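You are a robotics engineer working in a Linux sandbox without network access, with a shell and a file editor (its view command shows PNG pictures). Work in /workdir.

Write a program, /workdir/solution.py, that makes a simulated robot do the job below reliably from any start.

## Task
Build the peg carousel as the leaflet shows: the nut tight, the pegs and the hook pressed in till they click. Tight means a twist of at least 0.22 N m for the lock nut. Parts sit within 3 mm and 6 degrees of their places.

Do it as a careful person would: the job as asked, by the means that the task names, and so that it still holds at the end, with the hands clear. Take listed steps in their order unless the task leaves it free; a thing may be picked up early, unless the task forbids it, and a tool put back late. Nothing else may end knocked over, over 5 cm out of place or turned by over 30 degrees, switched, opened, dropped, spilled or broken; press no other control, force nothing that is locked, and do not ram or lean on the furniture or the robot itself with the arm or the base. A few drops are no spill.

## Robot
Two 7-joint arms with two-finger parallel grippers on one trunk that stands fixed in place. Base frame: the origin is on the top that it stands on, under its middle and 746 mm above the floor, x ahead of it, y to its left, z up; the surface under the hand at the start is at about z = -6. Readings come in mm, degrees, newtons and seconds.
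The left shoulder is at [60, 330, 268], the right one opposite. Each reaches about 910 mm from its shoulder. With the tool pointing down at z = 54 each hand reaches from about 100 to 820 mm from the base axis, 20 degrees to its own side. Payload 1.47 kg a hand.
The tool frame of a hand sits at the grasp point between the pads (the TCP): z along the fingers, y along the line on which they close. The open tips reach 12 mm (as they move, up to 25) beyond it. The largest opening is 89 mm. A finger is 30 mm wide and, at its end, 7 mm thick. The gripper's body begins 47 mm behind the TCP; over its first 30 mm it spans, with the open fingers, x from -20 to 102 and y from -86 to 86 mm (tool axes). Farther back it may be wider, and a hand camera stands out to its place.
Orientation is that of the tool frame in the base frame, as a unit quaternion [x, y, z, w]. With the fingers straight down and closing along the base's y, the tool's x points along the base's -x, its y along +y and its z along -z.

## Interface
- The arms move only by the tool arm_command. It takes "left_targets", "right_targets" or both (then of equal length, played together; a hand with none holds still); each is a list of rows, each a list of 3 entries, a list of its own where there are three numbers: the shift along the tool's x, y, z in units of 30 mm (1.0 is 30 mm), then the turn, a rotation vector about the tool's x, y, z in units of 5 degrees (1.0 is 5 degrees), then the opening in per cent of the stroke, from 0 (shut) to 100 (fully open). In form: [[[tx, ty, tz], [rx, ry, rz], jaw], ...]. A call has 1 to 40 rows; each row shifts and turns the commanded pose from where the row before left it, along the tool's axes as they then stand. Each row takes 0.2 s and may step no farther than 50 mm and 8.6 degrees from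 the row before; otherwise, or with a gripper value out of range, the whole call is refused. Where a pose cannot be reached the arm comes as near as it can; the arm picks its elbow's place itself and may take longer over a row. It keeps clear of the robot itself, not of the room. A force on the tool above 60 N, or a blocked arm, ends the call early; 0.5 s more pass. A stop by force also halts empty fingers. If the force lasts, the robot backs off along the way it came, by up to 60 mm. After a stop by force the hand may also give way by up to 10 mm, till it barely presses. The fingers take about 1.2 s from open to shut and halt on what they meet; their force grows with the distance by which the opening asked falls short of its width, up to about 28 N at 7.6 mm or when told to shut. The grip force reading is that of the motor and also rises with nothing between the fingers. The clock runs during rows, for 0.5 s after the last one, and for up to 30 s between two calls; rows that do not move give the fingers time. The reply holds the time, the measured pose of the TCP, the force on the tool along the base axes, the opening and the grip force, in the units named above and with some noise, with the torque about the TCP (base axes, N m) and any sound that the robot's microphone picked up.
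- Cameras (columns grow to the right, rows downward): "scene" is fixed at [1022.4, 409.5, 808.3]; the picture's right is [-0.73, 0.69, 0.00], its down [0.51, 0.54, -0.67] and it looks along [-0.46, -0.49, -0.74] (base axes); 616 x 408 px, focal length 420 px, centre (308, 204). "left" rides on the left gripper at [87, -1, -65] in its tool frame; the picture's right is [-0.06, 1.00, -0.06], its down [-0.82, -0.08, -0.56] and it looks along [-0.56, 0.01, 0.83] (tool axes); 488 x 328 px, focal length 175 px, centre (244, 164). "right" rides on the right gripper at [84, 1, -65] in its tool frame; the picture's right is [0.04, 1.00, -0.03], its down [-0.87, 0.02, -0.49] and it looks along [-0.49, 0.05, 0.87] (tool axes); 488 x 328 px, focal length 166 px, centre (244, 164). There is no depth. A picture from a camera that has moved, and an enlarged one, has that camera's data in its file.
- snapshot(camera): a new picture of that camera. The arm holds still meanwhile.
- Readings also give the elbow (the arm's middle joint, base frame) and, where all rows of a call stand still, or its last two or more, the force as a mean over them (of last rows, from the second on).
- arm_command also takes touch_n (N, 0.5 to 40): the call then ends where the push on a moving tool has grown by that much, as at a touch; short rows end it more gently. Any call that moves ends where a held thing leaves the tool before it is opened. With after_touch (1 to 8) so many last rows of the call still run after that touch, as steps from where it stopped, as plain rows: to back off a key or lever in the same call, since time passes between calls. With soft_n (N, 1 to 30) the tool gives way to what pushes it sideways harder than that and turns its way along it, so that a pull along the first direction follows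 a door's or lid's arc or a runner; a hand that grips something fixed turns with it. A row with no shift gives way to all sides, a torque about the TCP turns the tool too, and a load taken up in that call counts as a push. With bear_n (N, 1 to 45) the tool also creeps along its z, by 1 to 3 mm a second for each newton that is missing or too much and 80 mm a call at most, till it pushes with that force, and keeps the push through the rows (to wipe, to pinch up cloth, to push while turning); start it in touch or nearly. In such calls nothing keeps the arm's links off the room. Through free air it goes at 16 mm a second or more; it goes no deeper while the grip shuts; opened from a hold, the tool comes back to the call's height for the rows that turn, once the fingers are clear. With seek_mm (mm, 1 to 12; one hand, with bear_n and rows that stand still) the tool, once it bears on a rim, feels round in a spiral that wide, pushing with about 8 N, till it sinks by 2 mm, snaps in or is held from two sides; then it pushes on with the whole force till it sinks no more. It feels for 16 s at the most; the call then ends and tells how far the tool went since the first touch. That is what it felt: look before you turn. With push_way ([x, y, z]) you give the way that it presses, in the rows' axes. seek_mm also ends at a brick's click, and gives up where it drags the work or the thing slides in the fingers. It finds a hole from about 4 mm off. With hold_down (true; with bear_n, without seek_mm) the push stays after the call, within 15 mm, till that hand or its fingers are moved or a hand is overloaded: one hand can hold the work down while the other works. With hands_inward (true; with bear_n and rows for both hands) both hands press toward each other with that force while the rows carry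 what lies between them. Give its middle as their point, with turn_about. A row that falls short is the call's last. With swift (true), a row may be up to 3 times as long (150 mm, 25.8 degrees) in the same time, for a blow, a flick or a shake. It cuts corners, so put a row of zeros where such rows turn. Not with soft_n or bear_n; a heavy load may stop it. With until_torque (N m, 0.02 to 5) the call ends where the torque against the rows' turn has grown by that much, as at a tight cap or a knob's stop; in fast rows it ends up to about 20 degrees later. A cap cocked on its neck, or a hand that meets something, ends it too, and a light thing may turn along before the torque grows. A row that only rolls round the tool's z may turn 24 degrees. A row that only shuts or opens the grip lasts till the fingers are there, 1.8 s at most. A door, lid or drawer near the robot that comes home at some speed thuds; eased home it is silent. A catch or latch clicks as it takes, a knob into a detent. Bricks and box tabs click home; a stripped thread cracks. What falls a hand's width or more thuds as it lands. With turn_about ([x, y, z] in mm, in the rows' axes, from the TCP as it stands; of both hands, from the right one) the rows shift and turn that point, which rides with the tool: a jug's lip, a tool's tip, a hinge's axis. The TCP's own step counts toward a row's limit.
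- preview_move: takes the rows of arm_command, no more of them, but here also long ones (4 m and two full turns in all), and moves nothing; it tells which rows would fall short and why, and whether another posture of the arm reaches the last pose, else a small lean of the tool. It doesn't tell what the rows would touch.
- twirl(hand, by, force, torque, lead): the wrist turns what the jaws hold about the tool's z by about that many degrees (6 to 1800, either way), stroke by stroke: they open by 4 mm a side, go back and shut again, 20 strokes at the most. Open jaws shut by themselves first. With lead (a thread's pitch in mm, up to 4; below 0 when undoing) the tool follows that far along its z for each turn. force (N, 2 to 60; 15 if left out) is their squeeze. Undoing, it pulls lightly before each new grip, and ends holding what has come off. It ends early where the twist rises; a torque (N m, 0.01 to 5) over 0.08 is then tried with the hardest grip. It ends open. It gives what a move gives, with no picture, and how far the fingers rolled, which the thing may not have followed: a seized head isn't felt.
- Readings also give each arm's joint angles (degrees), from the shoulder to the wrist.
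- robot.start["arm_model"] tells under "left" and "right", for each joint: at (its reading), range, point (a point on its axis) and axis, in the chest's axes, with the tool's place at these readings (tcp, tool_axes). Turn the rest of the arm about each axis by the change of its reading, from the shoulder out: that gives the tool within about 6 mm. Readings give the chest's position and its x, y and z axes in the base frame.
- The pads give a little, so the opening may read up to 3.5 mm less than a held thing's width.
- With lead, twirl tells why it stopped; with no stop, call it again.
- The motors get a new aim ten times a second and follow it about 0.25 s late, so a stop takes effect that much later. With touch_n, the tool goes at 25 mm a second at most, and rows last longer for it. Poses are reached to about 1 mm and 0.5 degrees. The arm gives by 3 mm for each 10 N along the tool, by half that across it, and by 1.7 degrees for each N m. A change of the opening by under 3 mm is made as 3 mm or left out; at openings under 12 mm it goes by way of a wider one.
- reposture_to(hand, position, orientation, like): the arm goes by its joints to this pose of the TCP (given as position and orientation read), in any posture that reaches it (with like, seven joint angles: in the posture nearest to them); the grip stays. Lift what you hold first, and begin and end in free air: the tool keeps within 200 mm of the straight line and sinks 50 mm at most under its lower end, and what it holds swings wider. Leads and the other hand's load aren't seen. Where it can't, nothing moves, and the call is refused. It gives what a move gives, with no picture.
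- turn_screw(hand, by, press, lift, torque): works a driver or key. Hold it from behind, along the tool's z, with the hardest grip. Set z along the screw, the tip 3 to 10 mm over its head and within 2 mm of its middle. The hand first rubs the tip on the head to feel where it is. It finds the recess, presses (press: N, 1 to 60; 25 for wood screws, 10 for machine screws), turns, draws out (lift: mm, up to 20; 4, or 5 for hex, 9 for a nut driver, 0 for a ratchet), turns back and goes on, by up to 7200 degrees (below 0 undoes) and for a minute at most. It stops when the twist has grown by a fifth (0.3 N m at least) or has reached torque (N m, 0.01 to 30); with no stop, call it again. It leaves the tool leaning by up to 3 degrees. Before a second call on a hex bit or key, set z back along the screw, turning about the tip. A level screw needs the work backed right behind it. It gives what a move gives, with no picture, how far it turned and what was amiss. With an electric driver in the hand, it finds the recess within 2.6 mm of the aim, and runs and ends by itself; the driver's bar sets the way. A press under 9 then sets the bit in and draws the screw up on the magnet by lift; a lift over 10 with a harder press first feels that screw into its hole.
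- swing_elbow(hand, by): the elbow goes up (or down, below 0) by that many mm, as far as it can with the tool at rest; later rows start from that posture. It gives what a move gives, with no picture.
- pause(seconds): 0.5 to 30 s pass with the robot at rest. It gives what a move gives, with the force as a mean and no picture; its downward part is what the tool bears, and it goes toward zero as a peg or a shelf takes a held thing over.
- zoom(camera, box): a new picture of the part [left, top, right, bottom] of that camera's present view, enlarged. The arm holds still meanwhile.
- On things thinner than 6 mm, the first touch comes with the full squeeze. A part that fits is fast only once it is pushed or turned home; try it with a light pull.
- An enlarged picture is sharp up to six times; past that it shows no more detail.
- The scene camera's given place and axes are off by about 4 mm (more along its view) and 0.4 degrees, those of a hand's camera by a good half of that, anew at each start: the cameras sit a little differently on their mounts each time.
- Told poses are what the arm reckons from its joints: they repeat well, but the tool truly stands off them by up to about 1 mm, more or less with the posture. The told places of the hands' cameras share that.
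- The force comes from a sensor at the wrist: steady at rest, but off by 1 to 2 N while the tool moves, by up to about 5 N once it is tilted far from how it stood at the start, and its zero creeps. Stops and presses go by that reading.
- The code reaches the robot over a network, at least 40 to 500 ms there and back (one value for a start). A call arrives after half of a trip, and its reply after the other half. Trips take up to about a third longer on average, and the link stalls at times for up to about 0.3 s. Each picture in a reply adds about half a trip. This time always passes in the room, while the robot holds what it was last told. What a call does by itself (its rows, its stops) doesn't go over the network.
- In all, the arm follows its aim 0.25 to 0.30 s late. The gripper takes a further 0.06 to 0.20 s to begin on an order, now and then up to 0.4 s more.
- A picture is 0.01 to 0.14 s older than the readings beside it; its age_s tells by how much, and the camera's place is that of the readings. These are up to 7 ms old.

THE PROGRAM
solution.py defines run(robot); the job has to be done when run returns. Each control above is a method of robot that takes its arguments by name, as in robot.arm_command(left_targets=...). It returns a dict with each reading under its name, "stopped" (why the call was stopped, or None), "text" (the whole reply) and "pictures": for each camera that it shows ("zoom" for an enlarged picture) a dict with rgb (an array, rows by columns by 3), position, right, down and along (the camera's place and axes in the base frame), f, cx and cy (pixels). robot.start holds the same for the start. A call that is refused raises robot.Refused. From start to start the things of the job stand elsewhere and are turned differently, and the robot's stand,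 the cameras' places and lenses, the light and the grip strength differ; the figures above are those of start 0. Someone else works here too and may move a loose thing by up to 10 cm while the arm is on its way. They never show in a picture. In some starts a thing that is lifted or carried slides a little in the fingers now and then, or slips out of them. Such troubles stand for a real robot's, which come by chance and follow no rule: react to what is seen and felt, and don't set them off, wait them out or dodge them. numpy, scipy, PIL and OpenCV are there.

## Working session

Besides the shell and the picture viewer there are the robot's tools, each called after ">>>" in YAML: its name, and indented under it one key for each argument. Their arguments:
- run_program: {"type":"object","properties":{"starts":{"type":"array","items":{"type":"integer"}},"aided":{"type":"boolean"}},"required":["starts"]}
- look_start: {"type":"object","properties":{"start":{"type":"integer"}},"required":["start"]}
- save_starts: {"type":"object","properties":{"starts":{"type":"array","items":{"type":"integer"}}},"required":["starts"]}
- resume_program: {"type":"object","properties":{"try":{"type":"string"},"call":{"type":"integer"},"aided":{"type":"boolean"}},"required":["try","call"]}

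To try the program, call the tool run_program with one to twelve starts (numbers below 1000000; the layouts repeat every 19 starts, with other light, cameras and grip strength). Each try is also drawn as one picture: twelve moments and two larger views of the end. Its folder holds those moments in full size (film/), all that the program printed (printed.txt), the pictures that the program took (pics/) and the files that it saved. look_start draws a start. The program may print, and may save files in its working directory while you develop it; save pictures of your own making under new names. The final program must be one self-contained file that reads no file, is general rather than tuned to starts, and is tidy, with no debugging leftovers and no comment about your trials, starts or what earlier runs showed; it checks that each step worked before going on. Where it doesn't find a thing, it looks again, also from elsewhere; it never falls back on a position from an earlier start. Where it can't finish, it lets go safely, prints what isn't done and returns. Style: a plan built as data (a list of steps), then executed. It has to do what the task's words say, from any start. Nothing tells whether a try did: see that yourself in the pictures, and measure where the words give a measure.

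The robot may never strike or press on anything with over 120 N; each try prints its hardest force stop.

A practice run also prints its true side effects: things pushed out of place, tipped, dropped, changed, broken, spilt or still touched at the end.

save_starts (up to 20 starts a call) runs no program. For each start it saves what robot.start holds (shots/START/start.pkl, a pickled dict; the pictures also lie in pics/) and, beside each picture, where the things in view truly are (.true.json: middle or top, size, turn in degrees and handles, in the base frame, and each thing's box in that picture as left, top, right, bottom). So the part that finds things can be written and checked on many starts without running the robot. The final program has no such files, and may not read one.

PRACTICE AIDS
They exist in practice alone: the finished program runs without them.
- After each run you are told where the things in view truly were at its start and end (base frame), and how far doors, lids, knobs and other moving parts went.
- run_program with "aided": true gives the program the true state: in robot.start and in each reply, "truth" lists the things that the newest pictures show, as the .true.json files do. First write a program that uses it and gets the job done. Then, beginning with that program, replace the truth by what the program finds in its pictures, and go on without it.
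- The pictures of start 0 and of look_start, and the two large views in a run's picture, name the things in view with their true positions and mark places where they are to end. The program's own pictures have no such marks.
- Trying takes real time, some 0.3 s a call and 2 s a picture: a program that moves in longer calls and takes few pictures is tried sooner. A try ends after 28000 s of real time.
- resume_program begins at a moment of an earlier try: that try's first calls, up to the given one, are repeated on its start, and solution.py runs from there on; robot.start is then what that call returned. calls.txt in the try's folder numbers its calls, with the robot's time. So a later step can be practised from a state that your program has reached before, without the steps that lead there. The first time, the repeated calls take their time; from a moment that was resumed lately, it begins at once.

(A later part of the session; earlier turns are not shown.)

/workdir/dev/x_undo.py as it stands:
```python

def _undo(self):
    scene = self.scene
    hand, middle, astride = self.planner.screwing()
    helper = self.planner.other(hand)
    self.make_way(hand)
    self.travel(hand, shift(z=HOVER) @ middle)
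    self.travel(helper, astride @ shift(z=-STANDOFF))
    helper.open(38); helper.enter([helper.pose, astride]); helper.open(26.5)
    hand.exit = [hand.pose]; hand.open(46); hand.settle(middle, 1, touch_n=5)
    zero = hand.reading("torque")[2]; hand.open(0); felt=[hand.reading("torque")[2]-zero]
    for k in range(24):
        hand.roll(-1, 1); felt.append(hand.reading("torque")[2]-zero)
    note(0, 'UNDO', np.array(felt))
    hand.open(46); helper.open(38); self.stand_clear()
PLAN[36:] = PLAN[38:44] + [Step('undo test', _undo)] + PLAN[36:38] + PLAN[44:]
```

>>> run_program:
  starts: [102,106,101,110,111,113,114,116,117,118]
  aided: true

```text
start 102: the program ran to its end; ended at 1829 s after 1129 calls; force stops 0; side effects: none; picture: runs/029_start102/film.png
truly, at the start (base frame, mm): carousel arm middle [701.0, -78.0, 5.0], turned 136.0 degrees; carousel arm middle [698.0, -236.0, 9.0], turned 170.0 degrees; carousel arm middle [600.0, -139.0, 19.0], turned 99.0 degrees; carousel arm middle [558.0, -145.0, 19.0], turned 99.0 degrees; carousel arm middle [532.0, -28.0, 10.0], turned 30.0 degrees; carousel arm middle [416.0, -206.0, 4.0], turned -96.0 degrees; hanging peg middle [445.0, 337.0, 44.0], turned -6.0 degrees; hanging peg middle [407.0, 283.0, 44.0], turned -106.0 degrees; hanging peg middle [453.0, 290.0, 44.0], turned -69.0 degrees; hanging peg middle [498.0, 297.0, 44.0], turned -160.0 degrees; hanging peg middle [483.0, 392.0, 44.0], turned 66.0 degrees; hanging peg middle [536.0, 351.0, 44.0], turned 29.0 degrees; hanging peg middle [392.0, 377.0, 44.0], turned -6.0 degrees; hanging peg middle [438.0, 385.0, 44.0], turned -42.0 degrees; hanging peg middle [400.0, 330.0, 44.0], turned 108.0 degrees; hanging peg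 middle [529.0, 399.0, 44.0], turned 45.0 degrees
truly, at the end (base frame, mm): carousel arm middle [599.0, 145.0, 61.0], turned 38.0 degrees; carousel arm middle [474.0, 128.0, 61.0], turned 158.0 degrees; carousel arm middle [549.0, 28.0, 61.0], turned -86.0 degrees; carousel arm middle [609.0, 72.0, 61.0], turned -23.0 degrees; carousel arm middle [484.0, 56.0, 61.0], turned -143.0 degrees; carousel arm middle [532.0, 172.0, 61.0], turned 98.0 degrees; hanging peg middle [532.0, 170.0, 52.0], turned -35.0 degrees; hanging peg middle [606.0, 73.0, 52.0], turned -138.0 degrees; hanging peg middle [477.0, 127.0, 52.0], turned -100.0 degrees; hanging peg middle [486.0, 57.0, 52.0], turned 153.0 degrees; hanging peg middle [597.0, 143.0, 52.0], turned 50.0 degrees; hanging peg middle [548.0, 31.0, 52.0], turned 9.0 degrees; hanging peg middle [633.0, 171.0, 52.0], turned -20.0 degrees; hanging peg middle [434.0, 144.0, 52.0], turned -103.0 degrees; hanging peg middle [450.0, 29.0, 52.0], turned 29.0 degrees; hanging peg middle [648.0, 55.0, 52.0], turned -16.0 degrees
UNDO [-0.01 -0.03 -0.04 -0.06 -0.23 -0.36 -0.39 -0.46 -0.47 -0.45 -0.46 -0.45 -0.42 -0.41 -0.39 -0.36 -0.34 -0.31 -0.31 -0.30 -0.24 -0.26 -0.25 -0.21 
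end 2708 s 1129 calls

start 106: the program ran to its end; ended at 2339 s after 1372 calls; force stops 0; side effects: none; picture: runs/029_start106/film.png
truly, at the start (base frame, mm): carousel arm middle [537.0, -374.0, 26.0], turned 57.0 degrees; carousel arm middle [516.0, -523.0, 4.0], turned -19.0 degrees; carousel arm middle [481.0, -362.0, 26.0], turned 76.0 degrees; carousel arm middle [635.0, -208.0, 10.0], turned 42.0 degrees; carousel arm middle [383.0, -421.0, 26.0], turned 77.0 degrees; carousel arm middle [337.0, -354.0, 25.0], turned 59.0 degrees; hanging peg middle [419.0, 94.0, 13.0], turned -152.0 degrees; hanging peg middle [562.0, 134.0, 50.0], turned 172.0 degrees; hanging peg middle [496.0, 51.0, 50.0], turned 161.0 degrees; hanging peg middle [507.0, 97.0, 50.0], turned -123.0 degrees; hanging peg middle [451.0, 61.0, 50.0], turned 165.0 degrees; hanging peg middle [692.0, 105.0, 19.0], turned -13.0 degrees; hanging peg middle [473.0, 154.0, 50.0], turned 28.0 degrees; hanging peg middle [607.0, 124.0, 50.0], turned -125.0 degrees; hanging peg middle [518.0, 144.0, 50.0], turned 100.0 degrees; hanging peg middle [541.0, 40.0, 50.0], turned 11.0 degrees
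truly, at the end (base frame, mm): carousel arm middle [441.0, -183.0, 67.0], turned -160.0 degrees; carousel arm middle [454.0, -111.0, 67.0], turned 139.0 degrees; carousel arm middle [494.0, -229.0, 67.0], turned -103.0 degrees; carousel arm middle [522.0, -86.0, 68.0], turned 81.0 degrees; carousel arm middle [566.0, -204.0, 67.0], turned -39.0 degrees; carousel arm middle [578.0, -132.0, 67.0], turned 20.0 degrees; hanging peg middle [521.0, -89.0, 58.0], turned -152.0 degrees; hanging peg middle [444.0, -182.0, 58.0], turned 160.0 degrees; hanging peg middle [575.0, -133.0, 58.0], turned 104.0 degrees; hanging peg middle [456.0, -113.0, 58.0], turned -166.0 degrees; hanging peg middle [564.0, -202.0, 58.0], turned 167.0 degrees; hanging peg middle [495.0, -226.0, 58.0], turned 83.0 degrees; hanging peg middle [529.0, -43.0, 58.0], turned 47.0 degrees; hanging peg middle [400.0, -197.0, 58.0], turned -138.0 degrees; hanging peg middle [421.0, -83.0, 58.0], turned 57.0 degrees; hanging peg middle [618.0, -117.0, 58.0], turned -16.0 degrees
UNDO [0.00 -0.02 -0.10 -0.12 -0.06 -0.06 -0.06 -0.12 -0.18 -0.19 -0.19 -0.19 -0.19 -0.18 -0.15 -0.14 -0.12 -0.13 -0.09 -0.09 -0.07 -0.07 -0.05 -0.04 -
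end 3377 s 1372 calls

start 101: the program ran to its end; ended at 2037 s after 1284 calls; force stops 0; side effects: none; picture: runs/029_start101/film.png
truly, at the start (base frame, mm): carousel arm middle [552.0, -433.0, 18.0], turned 68.0 degrees; carousel arm middle [505.0, -371.0, 20.0], turned 75.0 degrees; carousel arm middle [508.0, -249.0, 10.0], turned 163.0 degrees; carousel arm middle [304.0, -438.0, 5.0], turned -1.0 degrees; carousel arm middle [415.0, -418.0, 19.0], turned 3.0 degrees; carousel arm middle [399.0, -205.0, 10.0], turned 98.0 degrees; hanging peg middle [469.0, 150.0, 44.0], turned 68.0 degrees; hanging peg middle [591.0, 68.0, 44.0], turned -111.0 degrees; hanging peg middle [526.0, 184.0, 44.0], turned 24.0 degrees; hanging peg middle [482.0, 196.0, 44.0], turned 74.0 degrees; hanging peg middle [615.0, 161.0, 44.0], turned 134.0 degrees; hanging peg middle [658.0, 67.0, 13.0], turned -124.0 degrees; hanging peg middle [546.0, 80.0, 44.0], turned 139.0 degrees; hanging peg middle [502.0, 92.0, 44.0], turned -155.0 degrees; hanging peg middle [568.0, 31.0, 13.0], turned 165.0 degrees; hanging peg middle [600.0, 118.0, 13.0], turned 112.0 degrees
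truly, at the end (base frame, mm): carousel arm middle [450.0, -73.0, 62.0], turned 143.0 degrees; carousel arm middle [495.0, -188.0, 62.0], turned -101.0 degrees; carousel arm middle [566.0, -161.0, 61.0], turned -37.0 degrees; carousel arm middle [516.0, -44.0, 61.0], turned 83.0 degrees; carousel arm middle [441.0, -145.0, 61.0], turned -157.0 degrees; carousel arm middle [575.0, -88.0, 62.0], turned 23.0 degrees; hanging peg middle [572.0, -89.0, 52.0], turned 4.0 degrees; hanging peg middle [563.0, -159.0, 52.0], turned 178.0 degrees; hanging peg middle [516.0, -47.0, 52.0], turned -11.0 degrees; hanging peg middle [452.0, -74.0, 52.0], turned 67.0 degrees; hanging peg middle [443.0, -144.0, 52.0], turned 127.0 degrees; hanging peg middle [496.0, -186.0, 52.0], turned 178.0 degrees; hanging peg middle [614.0, -71.0, 52.0], turned 88.0 degrees; hanging peg middle [522.0, -1.0, 52.0], turned -177.0 degrees; hanging peg middle [487.0, -231.0, 52.0], turned 165.0 degrees; hanging peg middle [600.0, -187.0, 52.0], turned -79.0 degrees
UNDO [0.00 -0.10 -0.20 -0.35 -0.32 -0.26 -0.24 -0.22 -0.17 -0.16 -0.13 -0.13 -0.10 -0.10 -0.08 -0.08 -0.06 -0.06 -0.06 -0.06 -0.05 -0.05 -0.06 -0.05 -
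end 3003 s 1284 calls

start 110: the program ran to its end; ended at 1799 s after 998 calls; force stops 0; side effects: none; picture: runs/029_start110/film.png
truly, at the start (base frame, mm): carousel arm middle [676.0, -147.0, 21.0], turned -92.0 degrees; carousel arm middle [609.0, -140.0, 22.0], turned 118.0 degrees; carousel arm middle [647.0, -36.0, 8.0], turned 42.0 degrees; carousel arm middle [540.0, -177.0, 22.0], turned 105.0 degrees; carousel arm middle [485.0, -171.0, 21.0], turned 92.0 degrees; carousel arm middle [459.0, -236.0, 22.0], turned 107.0 degrees; hanging peg middle [344.0, 233.0, 47.0], turned -22.0 degrees; hanging peg middle [376.0, 291.0, 47.0], turned -52.0 degrees; hanging peg middle [363.0, 338.0, 47.0], turned -31.0 degrees; hanging peg middle [433.0, 257.0, 47.0], turned 111.0 degrees; hanging peg middle [477.0, 269.0, 47.0], turned 106.0 degrees; hanging peg middle [552.0, 293.0, 16.0], turned -30.0 degrees; hanging peg middle [319.0, 326.0, 47.0], turned -114.0 degrees; hanging peg middle [332.0, 279.0, 47.0], turned -120.0 degrees; hanging peg middle [388.0, 245.0, 47.0], turned 85.0 degrees; hanging peg middle [529.0, 252.0, 15.0], turned 161.0 degrees
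truly, at the end (base frame, mm): carousel arm middle [428.0, 87.0, 64.0], turned 163.0 degrees; carousel arm middle [568.0, 47.0, 64.0], turned -16.0 degrees; carousel arm middle [481.0, 138.0, 64.0], turned 104.0 degrees; carousel arm middle [512.0, -4.0, 64.0], turned -80.0 degrees; carousel arm middle [445.0, 17.0, 64.0], turned -136.0 degrees; carousel arm middle [551.0, 117.0, 64.0], turned 43.0 degrees; hanging peg middle [447.0, 19.0, 55.0], turned -10.0 degrees; hanging peg middle [430.0, 87.0, 55.0], turned -99.0 degrees; hanging peg middle [481.0, 135.0, 55.0], turned -60.0 degrees; hanging peg middle [549.0, 115.0, 55.0], turned 97.0 degrees; hanging peg middle [565.0, 47.0, 55.0], turned 118.0 degrees; hanging peg middle [511.0, -2.0, 55.0], turned -117.0 degrees; hanging peg middle [386.0, 100.0, 54.0], turned -176.0 degrees; hanging peg middle [582.0, 147.0, 54.0], turned -76.0 degrees; hanging peg middle [470.0, 180.0, 54.0], turned 100.0 degrees; hanging peg middle [520.0, -47.0, 54.0], turned 100.0 degrees
UNDO [0.01 -0.02 -0.18 -0.22 -0.21 -0.22 -0.21 -0.22 -0.21 -0.20 -0.13 -0.13 -0.08 -0.09 -0.05 -0.06 -0.06 -0.04 -0.04 -0.03 -0.04 -0.03 -0.04 -0.07 -
end 2754 s 998 calls

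start 111: the program ran to its end; ended at 1678 s after 1005 calls; force stops 0; side effects: none; picture: runs/029_start111/film.png
truly, at the start (base frame, mm): carousel arm middle [550.0, -342.0, 22.0], turned 85.0 degrees; carousel arm middle [508.0, -338.0, 22.0], turned 85.0 degrees; carousel arm middle [466.0, -334.0, 22.0], turned 85.0 degrees; carousel arm middle [506.0, -436.0, 8.0], turned 6.0 degrees; carousel arm middle [400.0, -221.0, 12.0], turned -32.0 degrees; carousel arm middle [341.0, -322.0, 22.0], turned 85.0 degrees; hanging peg middle [388.0, 170.0, 46.0], turned -78.0 degrees; hanging peg middle [484.0, 209.0, 46.0], turned 121.0 degrees; hanging peg middle [429.0, 118.0, 46.0], turned 87.0 degrees; hanging peg middle [479.0, 161.0, 46.0], turned 169.0 degrees; hanging peg middle [600.0, 111.0, 15.0], turned -118.0 degrees; hanging peg middle [623.0, 175.0, 15.0], turned 98.0 degrees; hanging peg middle [392.0, 218.0, 46.0], turned -179.0 degrees; hanging peg middle [525.0, 63.0, 15.0], turned -9.0 degrees; hanging peg middle [438.0, 213.0, 46.0], turned 157.0 degrees; hanging peg middle [434.0, 166.0, 46.0], turned 168.0 degrees
truly, at the end (base frame, mm): carousel arm middle [461.0, -159.0, 63.0], turned -97.0 degrees; carousel arm middle [526.0, -132.0, 63.0], turned -40.0 degrees; carousel arm middle [403.0, -115.0, 63.0], turned -157.0 degrees; carousel arm middle [478.0, -14.0, 63.0], turned 84.0 degrees; carousel arm middle [411.0, -43.0, 63.0], turned 143.0 degrees; carousel arm middle [536.0, -57.0, 63.0], turned 23.0 degrees; hanging peg middle [405.0, -114.0, 54.0], turned -140.0 degrees; hanging peg middle [413.0, -45.0, 54.0], turned 119.0 degrees; hanging peg middle [477.0, -17.0, 54.0], turned 73.0 degrees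; hanging peg middle [534.0, -59.0, 54.0], turned 105.0 degrees; hanging peg middle [461.0, -156.0, 54.0], turned 77.0 degrees; hanging peg middle [524.0, -130.0, 54.0], turned 143.0 degrees; hanging peg middle [363.0, -132.0, 54.0], turned 104.0 degrees; hanging peg middle [455.0, -202.0, 54.0], turned -13.0 degrees; hanging peg middle [482.0, 29.0, 54.0], turned 157.0 degrees; hanging peg middle [376.0, -17.0, 54.0], turned 166.0 degrees
UNDO [-0.02 -0.09 -0.19 -0.19 -0.19 -0.17 -0.18 -0.16 -0.15 -0.15 -0.13 -0.11 -0.11 -0.10 -0.08 -0.08 -0.07 -0.05 -0.04 -0.02 -0.05 -0.06 -0.05 -0.04 
end 2378 s 1005 calls

start 113: the program ran to its end; ended at 1590 s after 1065 calls; force stops 0; side effects: none; picture: runs/029_start113/film.png
truly, at the start (base frame, mm): carousel arm middle [649.0, -289.0, 26.0], turned 91.0 degrees; carousel arm middle [676.0, -139.0, 10.0], turned -165.0 degrees; carousel arm middle [578.0, -239.0, 26.0], turned -114.0 degrees; carousel arm middle [470.0, -195.0, 16.0], turned 170.0 degrees; carousel arm middle [481.0, -293.0, 26.0], turned 91.0 degrees; carousel arm middle [439.0, -293.0, 26.0], turned 91.0 degrees; hanging peg middle [429.0, 201.0, 50.0], turned 24.0 degrees; hanging peg middle [474.0, 250.0, 50.0], turned -62.0 degrees; hanging peg middle [520.0, 251.0, 50.0], turned -170.0 degrees; hanging peg middle [522.0, 155.0, 50.0], turned 1.0 degrees; hanging peg middle [566.0, 252.0, 50.0], turned -145.0 degrees; hanging peg middle [604.0, 217.0, 19.0], turned 123.0 degrees; hanging peg middle [476.0, 154.0, 50.0], turned 25.0 degrees; hanging peg middle [600.0, 252.0, 19.0], turned -108.0 degrees; hanging peg middle [374.0, 127.0, 7.0], turned -24.0 degrees; hanging peg middle [428.0, 249.0, 50.0], turned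 22.0 degrees
truly, at the end (base frame, mm): carousel arm middle [540.0, -117.0, 68.0], turned -91.0 degrees; carousel arm middle [475.0, -11.0, 68.0], turned 152.0 degrees; carousel arm middle [536.0, 28.0, 68.0], turned 93.0 degrees; carousel arm middle [600.0, -4.0, 68.0], turned 33.0 degrees; carousel arm middle [605.0, -77.0, 68.0], turned -27.0 degrees; carousel arm middle [479.0, -84.0, 68.0], turned -147.0 degrees; hanging peg middle [602.0, -76.0, 58.0], turned 40.0 degrees; hanging peg middle [477.0, -12.0, 58.0], turned -106.0 degrees; hanging peg middle [598.0, -6.0, 58.0], turned 160.0 degrees; hanging peg middle [481.0, -82.0, 58.0], turned -27.0 degrees; hanging peg middle [540.0, -114.0, 58.0], turned -147.0 degrees; hanging peg middle [536.0, 26.0, 58.0], turned -91.0 degrees; hanging peg middle [533.0, 71.0, 58.0], turned 42.0 degrees; hanging peg middle [540.0, -160.0, 58.0], turned 40.0 degrees; hanging peg middle [643.0, -97.0, 58.0], turned -37.0 degrees; hanging peg middle [637.0, 19.0, 58.0], turned 69.0 degrees
UNDO [-0.02 -0.07 -0.17 -0.18 -0.19 -0.19 -0.21 -0.19 -0.18 -0.17 -0.15 -0.13 -0.11 -0.10 -0.09 -0.08 -0.07 -0.07 -0.06 -0.06 -0.05 -0.05 -0.05 -0.06 
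end 2339 s 1065 calls

start 114: the program ran to its end; ended at 1603 s after 1077 calls; force stops 0; side effects: none; picture: runs/029_start114/film.png
truly, at the start (base frame, mm): carousel arm middle [629.0, -293.0, 20.0], turned 86.0 degrees; carousel arm middle [657.0, -101.0, 11.0], turned 84.0 degrees; carousel arm middle [572.0, -192.0, 19.0], turned -118.0 degrees; carousel arm middle [503.0, -284.0, 20.0], turned 86.0 degrees; carousel arm middle [375.0, -359.0, 0.0], turned 142.0 degrees; carousel arm middle [538.0, -403.0, 5.0], turned 7.0 degrees; hanging peg middle [707.0, 224.0, 8.0], turned 47.0 degrees; hanging peg middle [548.0, 208.0, 45.0], turned 79.0 degrees; hanging peg middle [635.0, 236.0, 14.0], turned -80.0 degrees; hanging peg middle [552.0, 256.0, 45.0], turned 139.0 degrees; hanging peg middle [598.0, 253.0, 45.0], turned 70.0 degrees; hanging peg middle [503.0, 212.0, 45.0], turned 83.0 degrees; hanging peg middle [506.0, 260.0, 45.0], turned -81.0 degrees; hanging peg middle [453.0, 167.0, 45.0], turned 89.0 degrees; hanging peg middle [594.0, 205.0, 45.0], turned 45.0 degrees; hanging peg middle [545.0, 161.0, 45.0], turned -171.0 degrees
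truly, at the end (base frame, mm): carousel arm middle [535.0, -111.0, 62.0], turned -97.0 degrees; carousel arm middle [483.0, 1.0, 62.0], turned 147.0 degrees; carousel arm middle [478.0, -72.0, 62.0], turned -154.0 degrees; carousel arm middle [604.0, -79.0, 62.0], turned -34.0 degrees; carousel arm middle [608.0, -7.0, 62.0], turned 26.0 degrees; carousel arm middle [548.0, 34.0, 62.0], turned 86.0 degrees; hanging peg middle [536.0, -109.0, 53.0], turned -41.0 degrees; hanging peg middle [606.0, -8.0, 53.0], turned 94.0 degrees; hanging peg middle [601.0, -78.0, 53.0], turned 151.0 degrees; hanging peg middle [485.0, 0.0, 53.0], turned 125.0 degrees; hanging peg middle [480.0, -70.0, 53.0], turned 55.0 degrees; hanging peg middle [548.0, 31.0, 53.0], turned 100.0 degrees; hanging peg middle [551.0, 77.0, 53.0], turned -93.0 degrees; hanging peg middle [439.0, -91.0, 53.0], turned 73.0 degrees; hanging peg middle [640.0, -104.0, 53.0], turned -16.0 degrees; hanging peg middle [446.0, 25.0, 53.0], turned 164.0 degrees
UNDO [0.00 -0.04 -0.13 -0.27 -0.24 -0.22 -0.23 -0.21 -0.22 -0.20 -0.18 -0.15 -0.14 -0.13 -0.11 -0.10 -0.07 -0.06 -0.05 -0.05 -0.05 -0.05 -0.04 -0.04 -
end 2367 s 1077 calls

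start 116: the program ran to its end; ended at 1869 s after 1063 calls; force stops 0; side effects: none; picture: runs/029_start116/film.png
truly, at the start (base frame, mm): carousel arm middle [563.0, -134.0, 25.0], turned -98.0 degrees; carousel arm middle [516.0, -101.0, 25.0], turned 77.0 degrees; carousel arm middle [475.0, -91.0, 25.0], turned 77.0 degrees; carousel arm middle [457.0, 9.0, 16.0], turned -20.0 degrees; carousel arm middle [393.0, -73.0, 25.0], turned 77.0 degrees; carousel arm middle [352.0, -63.0, 25.0], turned 77.0 degrees; hanging peg middle [553.0, 398.0, 50.0], turned 172.0 degrees; hanging peg middle [518.0, 455.0, 50.0], turned -153.0 degrees; hanging peg middle [452.0, 372.0, 50.0], turned 109.0 degrees; hanging peg middle [542.0, 351.0, 50.0], turned -13.0 degrees; hanging peg middle [608.0, 435.0, 50.0], turned 1.0 degrees; hanging peg middle [645.0, 338.0, 19.0], turned -134.0 degrees; hanging peg middle [449.0, 492.0, 18.0], turned 77.0 degrees; hanging peg middle [587.0, 341.0, 50.0], turned -106.0 degrees; hanging peg middle [636.0, 407.0, 19.0], turned -151.0 degrees; hanging peg middle [594.0, 308.0, 19.0], turned 163.0 degrees
truly, at the end (base frame, mm): carousel arm middle [530.0, 225.0, 67.0], turned 74.0 degrees; carousel arm middle [488.0, 85.0, 67.0], turned -109.0 degrees; carousel arm middle [561.0, 103.0, 67.0], turned -46.0 degrees; carousel arm middle [459.0, 207.0, 67.0], turned 134.0 degrees; carousel arm middle [440.0, 136.0, 67.0], turned -165.0 degrees; carousel arm middle [581.0, 173.0, 67.0], turned 15.0 degrees; hanging peg middle [461.0, 205.0, 58.0], turned 154.0 degrees; hanging peg middle [529.0, 222.0, 58.0], turned 162.0 degrees; hanging peg middle [442.0, 137.0, 58.0], turned 76.0 degrees; hanging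 peg middle [578.0, 173.0, 58.0], turned -45.0 degrees; hanging peg middle [559.0, 105.0, 58.0], turned -61.0 degrees; hanging peg middle [489.0, 88.0, 58.0], turned -26.0 degrees; hanging peg middle [474.0, 45.0, 58.0], turned 172.0 degrees; hanging peg middle [398.0, 125.0, 58.0], turned -168.0 degrees; hanging peg middle [541.0, 267.0, 58.0], turned -59.0 degrees; hanging peg middle [592.0, 72.0, 58.0], turned 128.0 degrees
UNDO [0.00 -0.08 -0.10 -0.12 -0.16 -0.19 -0.21 -0.19 -0.18 -0.16 -0.14 -0.14 -0.12 -0.11 -0.10 -0.09 -0.08 -0.07 -0.07 -0.07 -0.06 -0.06 -0.05 -0.05 -
end 2613 s 1063 calls

start 117: the program ran to its end; ended at 1614 s after 1056 calls; force stops 0; side effects: none; picture: runs/029_start117/film.png
truly, at the start (base frame, mm): carousel arm middle [637.0, -277.0, 20.0], turned 98.0 degrees; carousel arm middle [563.0, -226.0, 19.0], turned -98.0 degrees; carousel arm middle [459.0, -207.0, 10.0], turned 175.0 degrees; carousel arm middle [512.0, -294.0, 20.0], turned 98.0 degrees; carousel arm middle [470.0, -299.0, 20.0], turned 98.0 degrees; carousel arm middle [453.0, -393.0, 5.0], turned -164.0 degrees; hanging peg middle [506.0, 156.0, 44.0], turned -70.0 degrees; hanging peg middle [615.0, 173.0, 8.0], turned 18.0 degrees; hanging peg middle [369.0, 137.0, 44.0], turned -157.0 degrees; hanging peg middle [460.0, 150.0, 44.0], turned 146.0 degrees; hanging peg middle [522.0, 260.0, 13.0], turned -89.0 degrees; hanging peg middle [554.0, 170.0, 13.0], turned -132.0 degrees; hanging peg middle [527.0, 210.0, 13.0], turned 178.0 degrees; hanging peg middle [362.0, 185.0, 44.0], turned 167.0 degrees; hanging peg middle [455.0, 101.0, 13.0], turned -2.0 degrees; hanging peg middle [447.0, 245.0, 44.0], turned -32.0 degrees
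truly, at the end (base frame, mm): carousel arm middle [503.0, -119.0, 62.0], turned -89.0 degrees; carousel arm middle [435.0, -15.0, 62.0], turned 154.0 degrees; carousel arm middle [560.0, -4.0, 62.0], turned 35.0 degrees; carousel arm middle [566.0, -77.0, 62.0], turned -26.0 degrees; carousel arm middle [440.0, -87.0, 62.0], turned -146.0 degrees; carousel arm middle [494.0, 26.0, 62.0], turned 95.0 degrees; hanging peg middle [494.0, 24.0, 52.0], turned -84.0 degrees; hanging peg middle [442.0, -85.0, 52.0], turned -49.0 degrees; hanging peg middle [558.0, -6.0, 52.0], turned 171.0 degrees; hanging peg middle [437.0, -16.0, 52.0], turned 143.0 degrees; hanging peg middle [564.0, -76.0, 52.0], turned -125.0 degrees; hanging peg middle [503.0, -116.0, 52.0], turned -76.0 degrees; hanging peg middle [490.0, 70.0, 52.0], turned 133.0 degrees; hanging peg middle [605.0, -96.0, 52.0], turned 43.0 degrees; hanging peg middle [504.0, -162.0, 52.0], turned 22.0 degrees; hanging peg middle [596.0, 20.0, 52.0], turned -50.0 degrees
UNDO [0.00 -0.08 -0.23 -0.23 -0.21 -0.22 -0.21 -0.16 -0.17 -0.17 -0.16 -0.14 -0.11 -0.09 -0.08 -0.07 -0.06 -0.05 -0.05 -0.05 -0.05 -0.05 -0.05 -0.04 -
end 2512 s 1056 calls

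start 118: the program ran to its end; ended at 1619 s after 1072 calls; force stops 0; side effects: none; picture: runs/029_start118/film.png
truly, at the start (base frame, mm): carousel arm middle [645.0, -308.0, 17.0], turned -99.0 degrees; carousel arm middle [583.0, -292.0, 18.0], turned 96.0 degrees; carousel arm middle [541.0, -297.0, 18.0], turned 96.0 degrees; carousel arm middle [623.0, -115.0, 8.0], turned 100.0 degrees; carousel arm middle [459.0, -205.0, 8.0], turned -174.0 degrees; carousel arm middle [416.0, -311.0, 18.0], turned 96.0 degrees; hanging peg middle [406.0, 185.0, 42.0], turned -147.0 degrees; hanging peg middle [590.0, 192.0, 11.0], turned -98.0 degrees; hanging peg middle [412.0, 138.0, 42.0], turned 155.0 degrees; hanging peg middle [503.0, 148.0, 42.0], turned 47.0 degrees; hanging peg middle [539.0, 194.0, 11.0], turned -154.0 degrees; hanging peg middle [498.0, 196.0, 42.0], turned 71.0 degrees; hanging peg middle [575.0, 153.0, 11.0], turned -81.0 degrees; hanging peg middle [404.0, 91.0, 11.0], turned -169.0 degrees; hanging peg middle [361.0, 180.0, 42.0], turned -110.0 degrees; hanging peg middle [447.0, 238.0, 42.0], turned -34.0 degrees
truly, at the end (base frame, mm): carousel arm middle [486.0, 19.0, 59.0], turned 96.0 degrees; carousel arm middle [498.0, -126.0, 59.0], turned -88.0 degrees; carousel arm middle [560.0, -84.0, 59.0], turned -25.0 degrees; carousel arm middle [427.0, -24.0, 60.0], turned 156.0 degrees; carousel arm middle [552.0, -11.0, 59.0], turned 36.0 degrees; carousel arm middle [434.0, -96.0, 59.0], turned -145.0 degrees; hanging peg middle [486.0, 16.0, 50.0], turned -145.0 degrees; hanging peg middle [557.0, -83.0, 50.0], turned -89.0 degrees; hanging peg middle [429.0, -25.0, 50.0], turned 124.0 degrees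; hanging peg middle [436.0, -95.0, 50.0], turned 47.0 degrees; hanging peg middle [497.0, -124.0, 50.0], turned -178.0 degrees; hanging peg middle [550.0, -13.0, 50.0], turned 25.0 degrees; hanging peg middle [499.0, -170.0, 50.0], turned 6.0 degrees; hanging peg middle [599.0, -102.0, 50.0], turned -150.0 degrees; hanging peg middle [399.0, -121.0, 50.0], turned -99.0 degrees; hanging peg middle [481.0, 62.0, 50.0], turned -34.0 degrees
UNDO [-0.02 -0.09 -0.14 -0.21 -0.20 -0.19 -0.18 -0.21 -0.19 -0.18 -0.15 -0.13 -0.11 -0.12 -0.09 -0.07 -0.06 -0.05 -0.05 -0.04 -0.05 -0.06 -0.05 -0.05 
end 2382 s 1072 calls
```

```bash
cd /workdir; for d in runs/029_*; do echo == $d; grep -E "wrench|UNDO" $d/log.txt | cut -c10-230; grep -E "stroke" $d/log.txt | tail -2 | cut -c10-100; grep -E "TROUBLE|MOVED|EXC|FAILED|leant|crack|thud" $d/log.txt | grep -vE "taken anew|is built|in the way" | cut -c1-240; done
```

```text
== runs/029_start101
   wrench [0.00 0.11 0.15 0.18 0.20 0.12 0.14 0.18 0.19 0.24 0.27 0.29 0.32]
 UNDO [0.00 -0.10 -0.20 -0.35 -0.32 -0.26 -0.24 -0.22 -0.17 -0.16 -0.13 -0.13 -0.10 -0.10 -0.08 -0.08 -0.06 -0.06 -0.06 -0.06 -0.05 -0.05 -0.06 -0.05 -0.05]
   stroke 384.00 9.95 [0.10 -1.60 0.70]
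   stroke 144.00 8.75 [0.80 -1.20 0.50]
 475  247   TROUBLE set in arm 6: the arm had to be raked out first
 853  367   TROUBLE free what lies under the rack: the red peg had to be raked out first
1942  831   TROUBLE set in red peg 2: the red peg has slid too far to be passed on
== runs/029_start102
   wrench [0.00 0.00 0.02 0.02 0.11 0.16 0.14 0.06 0.06 0.18 0.23 0.26 0.29 0.32]
 UNDO [-0.01 -0.03 -0.04 -0.06 -0.23 -0.36 -0.39 -0.46 -0.47 -0.45 -0.46 -0.45 -0.42 -0.41 -0.39 -0.36 -0.34 -0.31 -0.31 -0.30 -0.24 -0.26 -0.25 -0.21 -0.19]
   stroke 144.00 7.67 [-1.20 -1.10 -0.70]
   stroke -96.00 7.57 [-0.70 -0.90 -0.70]
 435  223       arm_co l 2  [618.5 379.3 200.3] F [-0.20 0.30 -0.80] Tz 0.03 w 28.10 J [-19, 63, -16, 44, 63, 126, 77] stopped in row 2 (left hand): the arm was blocked (upper arm on something outside); the commanded pose is now  {'the left
 435  223   TROUBLE set in arm 5: the left arm was stopped: stopped in row 2 (left hand): the arm was blocked (upper arm on something outside); the commanded pose is now the measured one
 437  224       repost l 0  [607.3 397.0 324.3] F [-1.30 -0.40 -0.50] Tz 0.08 w 28.10 J [-22, 31, 2, 62, 31, 106, 60]  {'the left upper arm leant on something, up to 49 N': '', 'hardest press of base, trunk or arm so far': '61 N', 'stops so
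 479  249   TROUBLE set in arm 5: the fingers shut to 0 mm on the arm, not 25 mm
 501  265   TROUBLE set in arm 5: the arm is no longer where it was seen
== runs/029_start106
   wrench [0.00 0.07 0.13 0.04 0.05 0.10 0.11 0.05 0.10 0.14 0.16 0.19 0.22 0.24 0.29 0.39]
 UNDO [0.00 -0.02 -0.10 -0.12 -0.06 -0.06 -0.06 -0.12 -0.18 -0.19 -0.19 -0.19 -0.19 -0.18 -0.15 -0.14 -0.12 -0.13 -0.09 -0.09 -0.07 -0.07 -0.05 -0.04 -0.05]
   stroke -816.00 6.48 [0.10 -0.50 0.10]
   stroke -1056.00 6.28 [0.00 -0.30 0.20]
 544  279   TROUBLE free what lies under the rack: the yellow peg had to be raked out first
1590  560   TROUBLE set in yellow peg 6: the yellow peg had to be raked out first
1642  588   TROUBLE set in yellow peg 6: the yellow peg had to be raked out first
1684  610   TROUBLE set in yellow peg 6: the yellow peg had to be raked out first
1701  620   TROUBLE set in yellow peg 6: the left arm was stopped: stopped in row 1 (left hand): the held thing left the tool; the commanded pose is now the measured one
1721  630   TROUBLE set in yellow peg 6: the yellow peg has been moved
1764  655   TROUBLE set in yellow peg 6: the yellow peg had to be raked out first
1808  680   TROUBLE set in yellow peg 6: the yellow peg had to be raked out first
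1835  694   TROUBLE set in yellow peg 6: the fingers shut to 20 mm on the yellow peg, not 66 mm
1850  704   TROUBLE set in yellow peg 6: the yellow peg has been moved
1924  734   TROUBLE set in yellow peg 6: the yellow peg had to be raked out first
2392  967   TROUBLE set in red peg 4: the right arm falls short
2397  970   TROUBLE set in red peg 4: reposture_to was refused: it found no way there; nothing moved
2875 1167   TROUBLE straighten arm 2: the arm is not yet straight
3091 1260   TROUBLE straighten arm 6: the left arm has no free way
== runs/029_start110
   wrench [0.00 0.11 0.15 0.17 0.20 0.23 0.26 0.19 0.21 0.25 0.30 0.32]
 UNDO [0.01 -0.02 -0.18 -0.22 -0.21 -0.22 -0.21 -0.22 -0.21 -0.20 -0.13 -0.13 -0.08 -0.09 -0.05 -0.06 -0.06 -0.04 -0.04 -0.03 -0.04 -0.03 -0.04 -0.07 -0.08]
   stroke -96.00 7.17 [0.10 -0.30 0.10]
   stroke -336.00 6.37 [0.10 -0.30 0.10]
== runs/029_start111
   wrench [0.00 0.00 0.15 0.20 0.23 0.28 0.33]
 UNDO [-0.02 -0.09 -0.19 -0.19 -0.19 -0.17 -0.18 -0.16 -0.15 -0.15 -0.13 -0.11 -0.11 -0.10 -0.08 -0.08 -0.07 -0.05 -0.04 -0.02 -0.05 -0.06 -0.05 -0.04 -0.04]
   stroke 384.00 8.76 [-0.30 0.10 0.50]
   stroke 144.00 7.86 [0.40 0.30 0.50]
== runs/029_start113
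   wrench [0.00 0.00 0.17 0.18 0.26 0.26 0.31 0.36]
 UNDO [-0.02 -0.07 -0.17 -0.18 -0.19 -0.19 -0.21 -0.19 -0.18 -0.17 -0.15 -0.13 -0.11 -0.10 -0.09 -0.08 -0.07 -0.07 -0.06 -0.06 -0.05 -0.05 -0.05 -0.06 -0.06]
   stroke -96.00 7.05 [2.00 0.40 1.20]
   stroke -336.00 6.65 [3.90 0.50 0.70]
== runs/029_start114
   wrench [0.00 0.11 0.17 0.18 0.23 0.23 0.25 0.29 0.33]
 UNDO [0.00 -0.04 -0.13 -0.27 -0.24 -0.22 -0.23 -0.21 -0.22 -0.20 -0.18 -0.15 -0.14 -0.13 -0.11 -0.10 -0.07 -0.06 -0.05 -0.05 -0.05 -0.05 -0.04 -0.04 -0.05]
   stroke 384.00 8.51 [0.60 0.20 -0.10]
   stroke 144.00 8.61 [1.30 0.10 -0.40]
 898  386   TROUBLE set in yellow peg 1: the yellow peg has slid too far to be passed on
== runs/029_start116
   wrench [0.00 0.03 0.15 0.19 0.24 0.27 0.29 0.33]
 UNDO [0.00 -0.08 -0.10 -0.12 -0.16 -0.19 -0.21 -0.19 -0.18 -0.16 -0.14 -0.14 -0.12 -0.11 -0.10 -0.09 -0.08 -0.07 -0.07 -0.07 -0.06 -0.06 -0.05 -0.05 -0.05]
   stroke 144.00 6.58 [0.30 0.20 0.70]
   stroke -96.00 6.68 [1.70 -0.60 0.30]
1755  738   TROUBLE set in red peg 6: reposture_to was refused: it found no way there; nothing moved
1805  761   TROUBLE set in red peg 6: the red peg is no longer where it was seen
== runs/029_start117
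   wrench [0.00 0.02 0.14 0.17 0.19 0.13 0.15 0.18 0.23 0.24 0.30 0.30 0.33]
 UNDO [0.00 -0.08 -0.23 -0.23 -0.21 -0.22 -0.21 -0.16 -0.17 -0.17 -0.16 -0.14 -0.11 -0.09 -0.08 -0.07 -0.06 -0.05 -0.05 -0.05 -0.05 -0.05 -0.05 -0.04 -0.05]
   stroke 144.00 7.30 [-0.40 0.40 -0.30]
   stroke -96.00 6.80 [-0.20 0.40 -0.20]
1122  435   TROUBLE set in yellow peg 4: the yellow peg slipped out of the fingers
== runs/029_start118
   wrench [0.00 0.06 0.16 0.18 0.21 0.22 0.24 0.19 0.18 0.26 0.32]
 UNDO [-0.02 -0.09 -0.14 -0.21 -0.20 -0.19 -0.18 -0.21 -0.19 -0.18 -0.15 -0.13 -0.11 -0.12 -0.09 -0.07 -0.06 -0.05 -0.05 -0.04 -0.05 -0.06 -0.05 -0.05 -0.03]
   stroke 144.00 7.32 [-0.50 0.50 0.40]
   stroke -96.00 6.62 [0.10 0.80 0.50]
 359  193   TROUBLE set in arm 6: the fingers shut to 0 mm on the arm, not 12 mm
 382  210   TROUBLE set in arm 6: the arm is no longer where it was seen
```

```bash
cd /workdir && n=$(grep -n "wrench" runs/029_start102/log.txt | cut -d: -f1); sed -n "$((n-32)),$((n+4))p" runs/029_start102/log.txt | sed -E 's/J \[[^]]*\]//; s/  +/ /g' | cut -c1-190; grep -n -B14 -A3 "was blocked" runs/029_start102/log.txt | sed -E 's/  +/ /g' | cut -c1-260 | head -24
```

```text
 938 422 arm_co l 1 [541.0 100.4 101.0] F [-0.10 -0.20 0.20] Tz -0.01 w 46.00 {'hardest press of base, trunk or arm so far': '61 N', 'stops so far': 1}
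 947 423 arm_co l 11 [541.0 100.4 101.3] F [-0.80 0.40 0.20] Tz -0.01 w 46.00 {'hardest press of base, trunk or arm so far': '61 N', 'stops so far': 1}
 948 424 arm_co l 1 {'touch_n': 5} [541.0 100.3 101.2] F [-0.90 0.00 0.00] Tz 0.00 w 46.00 {'hardest press of base, trunk or arm so far': '61 N', 'stops so far': 1}
 949 425 arm_co l 1 {'touch_n': 5} [540.9 102.0 101.9] F [-0.50 0.10 -0.30] Tz -0.01 w 46.00 {'hardest press of base, trunk or arm so far': '61 N', 'stops so far': 1}
 953 426 arm_co l 1 [540.8 102.0 101.9] F [-1.30 0.20 -0.10] Tz 0.00 w 35.60 {'hardest press of base, trunk or arm so far': '61 N', 'stops so far': 1}
 968 427 arm_co l 10 {'bear_n': 3, 'until_torque': 0.12} [539.5 99.8 101.5] F [-3.70 -1.70 3.40] Tz 0.02 w 35.60 {'hardest press of base, trunk or arm so far': '61 N', 'stops so far': 1}
 968 427 stroke 384.00 8.37 [-1.00 -1.00 -0.80]
 974 428 arm_co l 1 [539.2 99.7 101.4] F [-0.60 -0.20 -0.20] Tz 0.00 w 46.50 {'hardest press of base, trunk or arm so far': '61 N', 'stops so far': 1}
 979 429 arm_co l 11 [540.8 102.0 100.3] F [0.10 -0.30 -0.50] Tz 0.00 w 46.50 {'hardest press of base, trunk or arm so far': '61 N', 'stops so far': 1}
 980 430 arm_co l 1 {'touch_n': 5} [540.9 101.8 101.5] F [-0.30 -0.10 -0.20] Tz 0.00 w 46.50 {'hardest press of base, trunk or arm so far': '61 N', 'stops so far': 1}
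 983 431 arm_co l 1 [540.9 100.9 101.4] F [-0.10 -0.10 -0.20] Tz 0.00 w 36.10 {'hardest press of base, trunk or arm so far': '61 N', 'stops so far': 1}
1017 432 arm_co l 40 {'bear_n': 3, 'until_torque': 0.12} [540.9 100.3 100.8] F [-1.50 0.50 3.10] Tz 0.02 w 36.10 {'hardest press of base, trunk or arm so far': '61 N', 'stops so far': 1}
1017 432 stroke 144.00 7.67 [-1.20 -1.10 -0.70]
1022 433 arm_co l 1 [540.9 100.6 99.3] F [-0.50 -0.30 -0.20] Tz 0.00 w 46.00 {'hardest press of base, trunk or arm so far': '61 N', 'stops so far': 1}
1031 434 arm_co l 11 [541.0 101.4 99.6] F [-0.80 -0.60 -0.20] Tz 0.00 w 46.00 {'hardest press of base, trunk or arm so far': '61 N', 'stops so far': 1}
1033 435 arm_co l 1 {'touch_n': 5} [540.8 101.2 100.9] F [-0.70 -0.20 -0.40] Tz 0.00 w 46.00 {'hardest press of base, trunk or arm so far': '61 N', 'stops so far': 1}
1038 436 arm_co l 1 [540.8 101.1 101.0] F [-0.50 -0.10 -0.10] Tz 0.00 w 36.10 {'hardest press of base, trunk or arm so far': '61 N', 'stops so far': 1}
1055 437 arm_co l 40 {'bear_n': 3, 'until_torque': 0.12} [540.7 100.5 100.7] F [-1.00 -0.40 0.10] Tz -0.03 w 35.60 stopped in row 15 (left hand): the torque grew by the amount asked; the com
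1055 437 stroke -96.00 7.57 [-0.70 -0.90 -0.70]
1059 438 arm_co l 1 [540.7 100.6 100.7] F [-1.10 -0.40 -0.40] Tz 0.00 w 35.60 {'hardest press of base, trunk or arm so far': '61 N', 'stops so far': 1}
1063 439 arm_co l 1 [540.8 100.7 100.7] F [-0.50 -0.20 -0.10] Tz 0.02 w 35.60 {'hardest press of base, trunk or arm so far': '61 N', 'stops so far': 1}
1067 440 arm_co l 1 [540.8 100.6 100.7] F [-0.40 0.20 0.20] Tz 0.02 w 35.60 {'hardest press of base, trunk or arm so far': '61 N', 'stops so far': 1}
1071 441 arm_co l 1 [541.0 100.7 100.7] F [-0.50 0.20 -0.50] Tz 0.11 w 35.60 {'hardest press of base, trunk or arm so far': '61 N', 'stops so far': 1}
1075 442 arm_co l 1 [540.9 100.4 100.7] F [-1.00 -0.40 -0.70] Tz 0.16 w 35.60 {'hardest press of base, trunk or arm so far': '61 N', 'stops so far': 1}
1078 443 arm_co l 1 [541.0 100.4 100.7] F [-0.70 -0.20 -0.30] Tz 0.14 w 35.60 {'hardest press of base, trunk or arm so far': '61 N', 'stops so far': 1}
1082 444 arm_co l 1 [541.0 100.4 100.7] F [-0.90 0.10 -0.20] Tz 0.06 w 35.20 {'hardest press of base, trunk or arm so far': '61 N', 'stops so far': 1}
1085 445 arm_co l 1 [541.1 100.4 100.7] F [-0.90 -0.20 -0.10] Tz 0.06 w 35.20 {'hardest press of base, trunk or arm so far': '61 N', 'stops so far': 1}
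1090 446 arm_co l 1 [541.2 100.5 100.8] F [-0.30 -0.40 -0.40] Tz 0.18 w 34.70 {'hardest press of base, trunk or arm so far': '61 N', 'stops so far': 1}
1094 447 arm_co l 1 [541.5 100.7 100.8] F [-0.20 -0.70 -0.10] Tz 0.23 w 34.70 {'hardest press of base, trunk or arm so far': '61 N', 'stops so far': 1}
1099 448 arm_co l 1 [541.5 100.6 100.8] F [-0.30 -0.40 -0.20] Tz 0.26 w 34.70 {'hardest press of base, trunk or arm so far': '61 N', 'stops so far': 1}
1105 449 arm_co l 1 [541.6 100.6 100.8] F [-0.80 -0.70 -0.20] Tz 0.29 w 34.70 {'hardest press of base, trunk or arm so far': '61 N', 'stops so far': 1}
1109 450 arm_co l 1 [541.6 100.6 100.8] F [-0.60 -0.30 0.10] Tz 0.32 w 34.70 {'hardest press of base, trunk or arm so far': '61 N', 'stops so far': 1}
1109 450 wrench [0.00 0.00 0.02 0.02 0.11 0.16 0.14 0.06 0.06 0.18 0.23 0.26 0.29 0.32]
1113 451 arm_co l 1 [541.6 100.5 100.8] F [-0.50 -0.50 -0.20] Tz 0.00 w 46.00 {'hardest press of base, trunk or arm so far': '61 N', 'stops so far': 1}
1114 452 arm_co r 1 [559.7 -24.3 76.4] F [-0.90 -1.20 -0.90] Tz -0.13 w 37.50 {'hardest press of base, trunk or arm so far': '61 N', 'stops so far': 1}
1115 453 arm_co l 1 {'touch_n': 14} [541.0 100.3 130.9] F [-0.30 -0.10 -0.20] Tz -0.01 w 46.00 {'hardest press of base, trunk or arm so far': '61 N', 'stops so far': 1}
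1117 454 arm_co r 2 {'touch_n': 7} [565.3 -64.1 111.4] F [-1.00 -0.90 -0.70] Tz -0.12 w 37.50 {'hardest press of base, trunk or arm so far': '61 N', 'stops so far': 1}
252- 407 209 arm_co r 1 {'touch_n': 5} [695.1 -232.7 25.5] F [-0.10 -0.40 -0.20] Tz 0.07 w 32.90 J [50, 53, -47, 116, -25, -19, 69] 
253- 411 210 arm_co r 1 {'touch_n': 5} [694.2 -233.4 24.4] F [-0.30 -0.20 -0.50] Tz 0.08 w 33.10 J [50, 53, -47, 116, -25, -19, 69] 
254- 412 211 arm_co r 1 {'touch_n': 5} [695.2 -232.8 25.5] F [-0.10 -0.50 -0.60] Tz 0.08 w 33.10 J [50, 53, -47, 116, -25, -19, 69] 
255- 415 212 arm_co r 1 [695.1 -232.9 25.4] F [-0.50 -0.40 -0.50] Tz 0.10 w 25.50 J [50, 53, -47, 116, -26, -19, 69] 
256- 418 213 arm_co r 2 {'touch_n': 14} [694.2 -233.4 94.7] F [-0.40 -0.30 -0.80] Tz 0.08 w 25.50 J [51, 39, -47, 119, -30, -10, 64] 
257- 419 213 handover [160.0 -90.0 130.0] [-0.18 0.91 -0.38] [-0.18 -0.91 -0.38] 0.09
258- 422 214 arm_co r 3 [693.9 -233.3 215.4] F [-0.40 -0.30 -0.80] Tz 0.08 w 25.50 J [48, 19, -42, 118, -34, 7, 57] 
259- 422 215 split [48.6 19.3 -42.8 118.0 -34.8 7.20 57.2] [31.5 62.7 10.3 46.8 65.5 57.5 108.6] [693.4 -233.4 215.2] [712.8 7.32 152.5] [605.8 271.6 214.3]
260- 425 216 repost r 0 [713.0 7.70 153.1] F [-0.70 -0.10 -0.60] Tz 0.01 w 25.50 J [39, 40, -15, 82, 15, 32, 83] 
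261- 427 217 repost r 0 [607.0 271.6 214.5] F [0.20 -0.40 -0.40] Tz -0.01 w 25.50 J [31, 62, 10, 46, 65, 57, 108] 
262- 428 218 arm_co r 1 [606.0 271.6 195.0] F [-0.20 -0.60 -0.90] Tz -0.05 w 25.50 J [31, 64, 11, 46, 65, 56, 106] 
263- 430 219 arm_co l 1 [607.1 397.0 324.3] F [-0.60 -0.40 0.00] Tz 0.03 w 28.10 J [-22, 31, 1, 63, 31, 105, 60] 
264- 431 220 repost l 0 [608.0 380.1 196.0] F [-0.80 0.30 -1.60] Tz 0.10 w 28.10 J [-14, 50, -21, 66, 63, 117, 70] 
265- 433 222 refit arm 0.62 520 [-0.50 0.55 3.02 -8.23 1.58 -0.61] #47
266: 435 223 arm_co l 2 [618.5 379.3 200.3] F [-0.20 0.30 -0.80] Tz 0.03 w 28.10 J [-19, 63, -16, 44, 63, 126, 77] stopped in row 2 (left hand): the arm was blocked (upper arm on something outside); the commanded pose is now {'the left upper arm leant on somet
267- 435 223 
268: 435 223 TROUBLE set in arm 5: the left arm was stopped: stopped in row 2 (left hand): the arm was blocked (upper arm on something outside); the commanded pose is now the measured one
269- 437 224 repost l 0 [607.3 397.0 324.3] F [-1.30 -0.40 -0.50] Tz 0.08 w 28.10 J [-22, 31, 2, 62, 31, 106, 60] {'the left upper arm leant on something, up to 49 N': '', 'hardest press of base, trunk or arm so far': '61 N', 'stops so far': 1}
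270- 438 225 arm_co r 1 [605.1 272.1 213.8] F [-0.50 -0.50 -1.30] Tz -0.10 w 25.50 J [31, 62, 10, 46, 64, 57, 108] {'hardest press of base, trunk or arm so far': '61 N', 'stops so far': 1}
271- 439 226 split [31.3 62.8 10.9 46.6 64.6 57.5 108.7] [45.3 -17.8 -12.8 166.9 -5.27 -20.9 -12.0] [604.6 272.0 213.6] [592.5 79.8 195.3] [421.1 -72.6 214.3]
```

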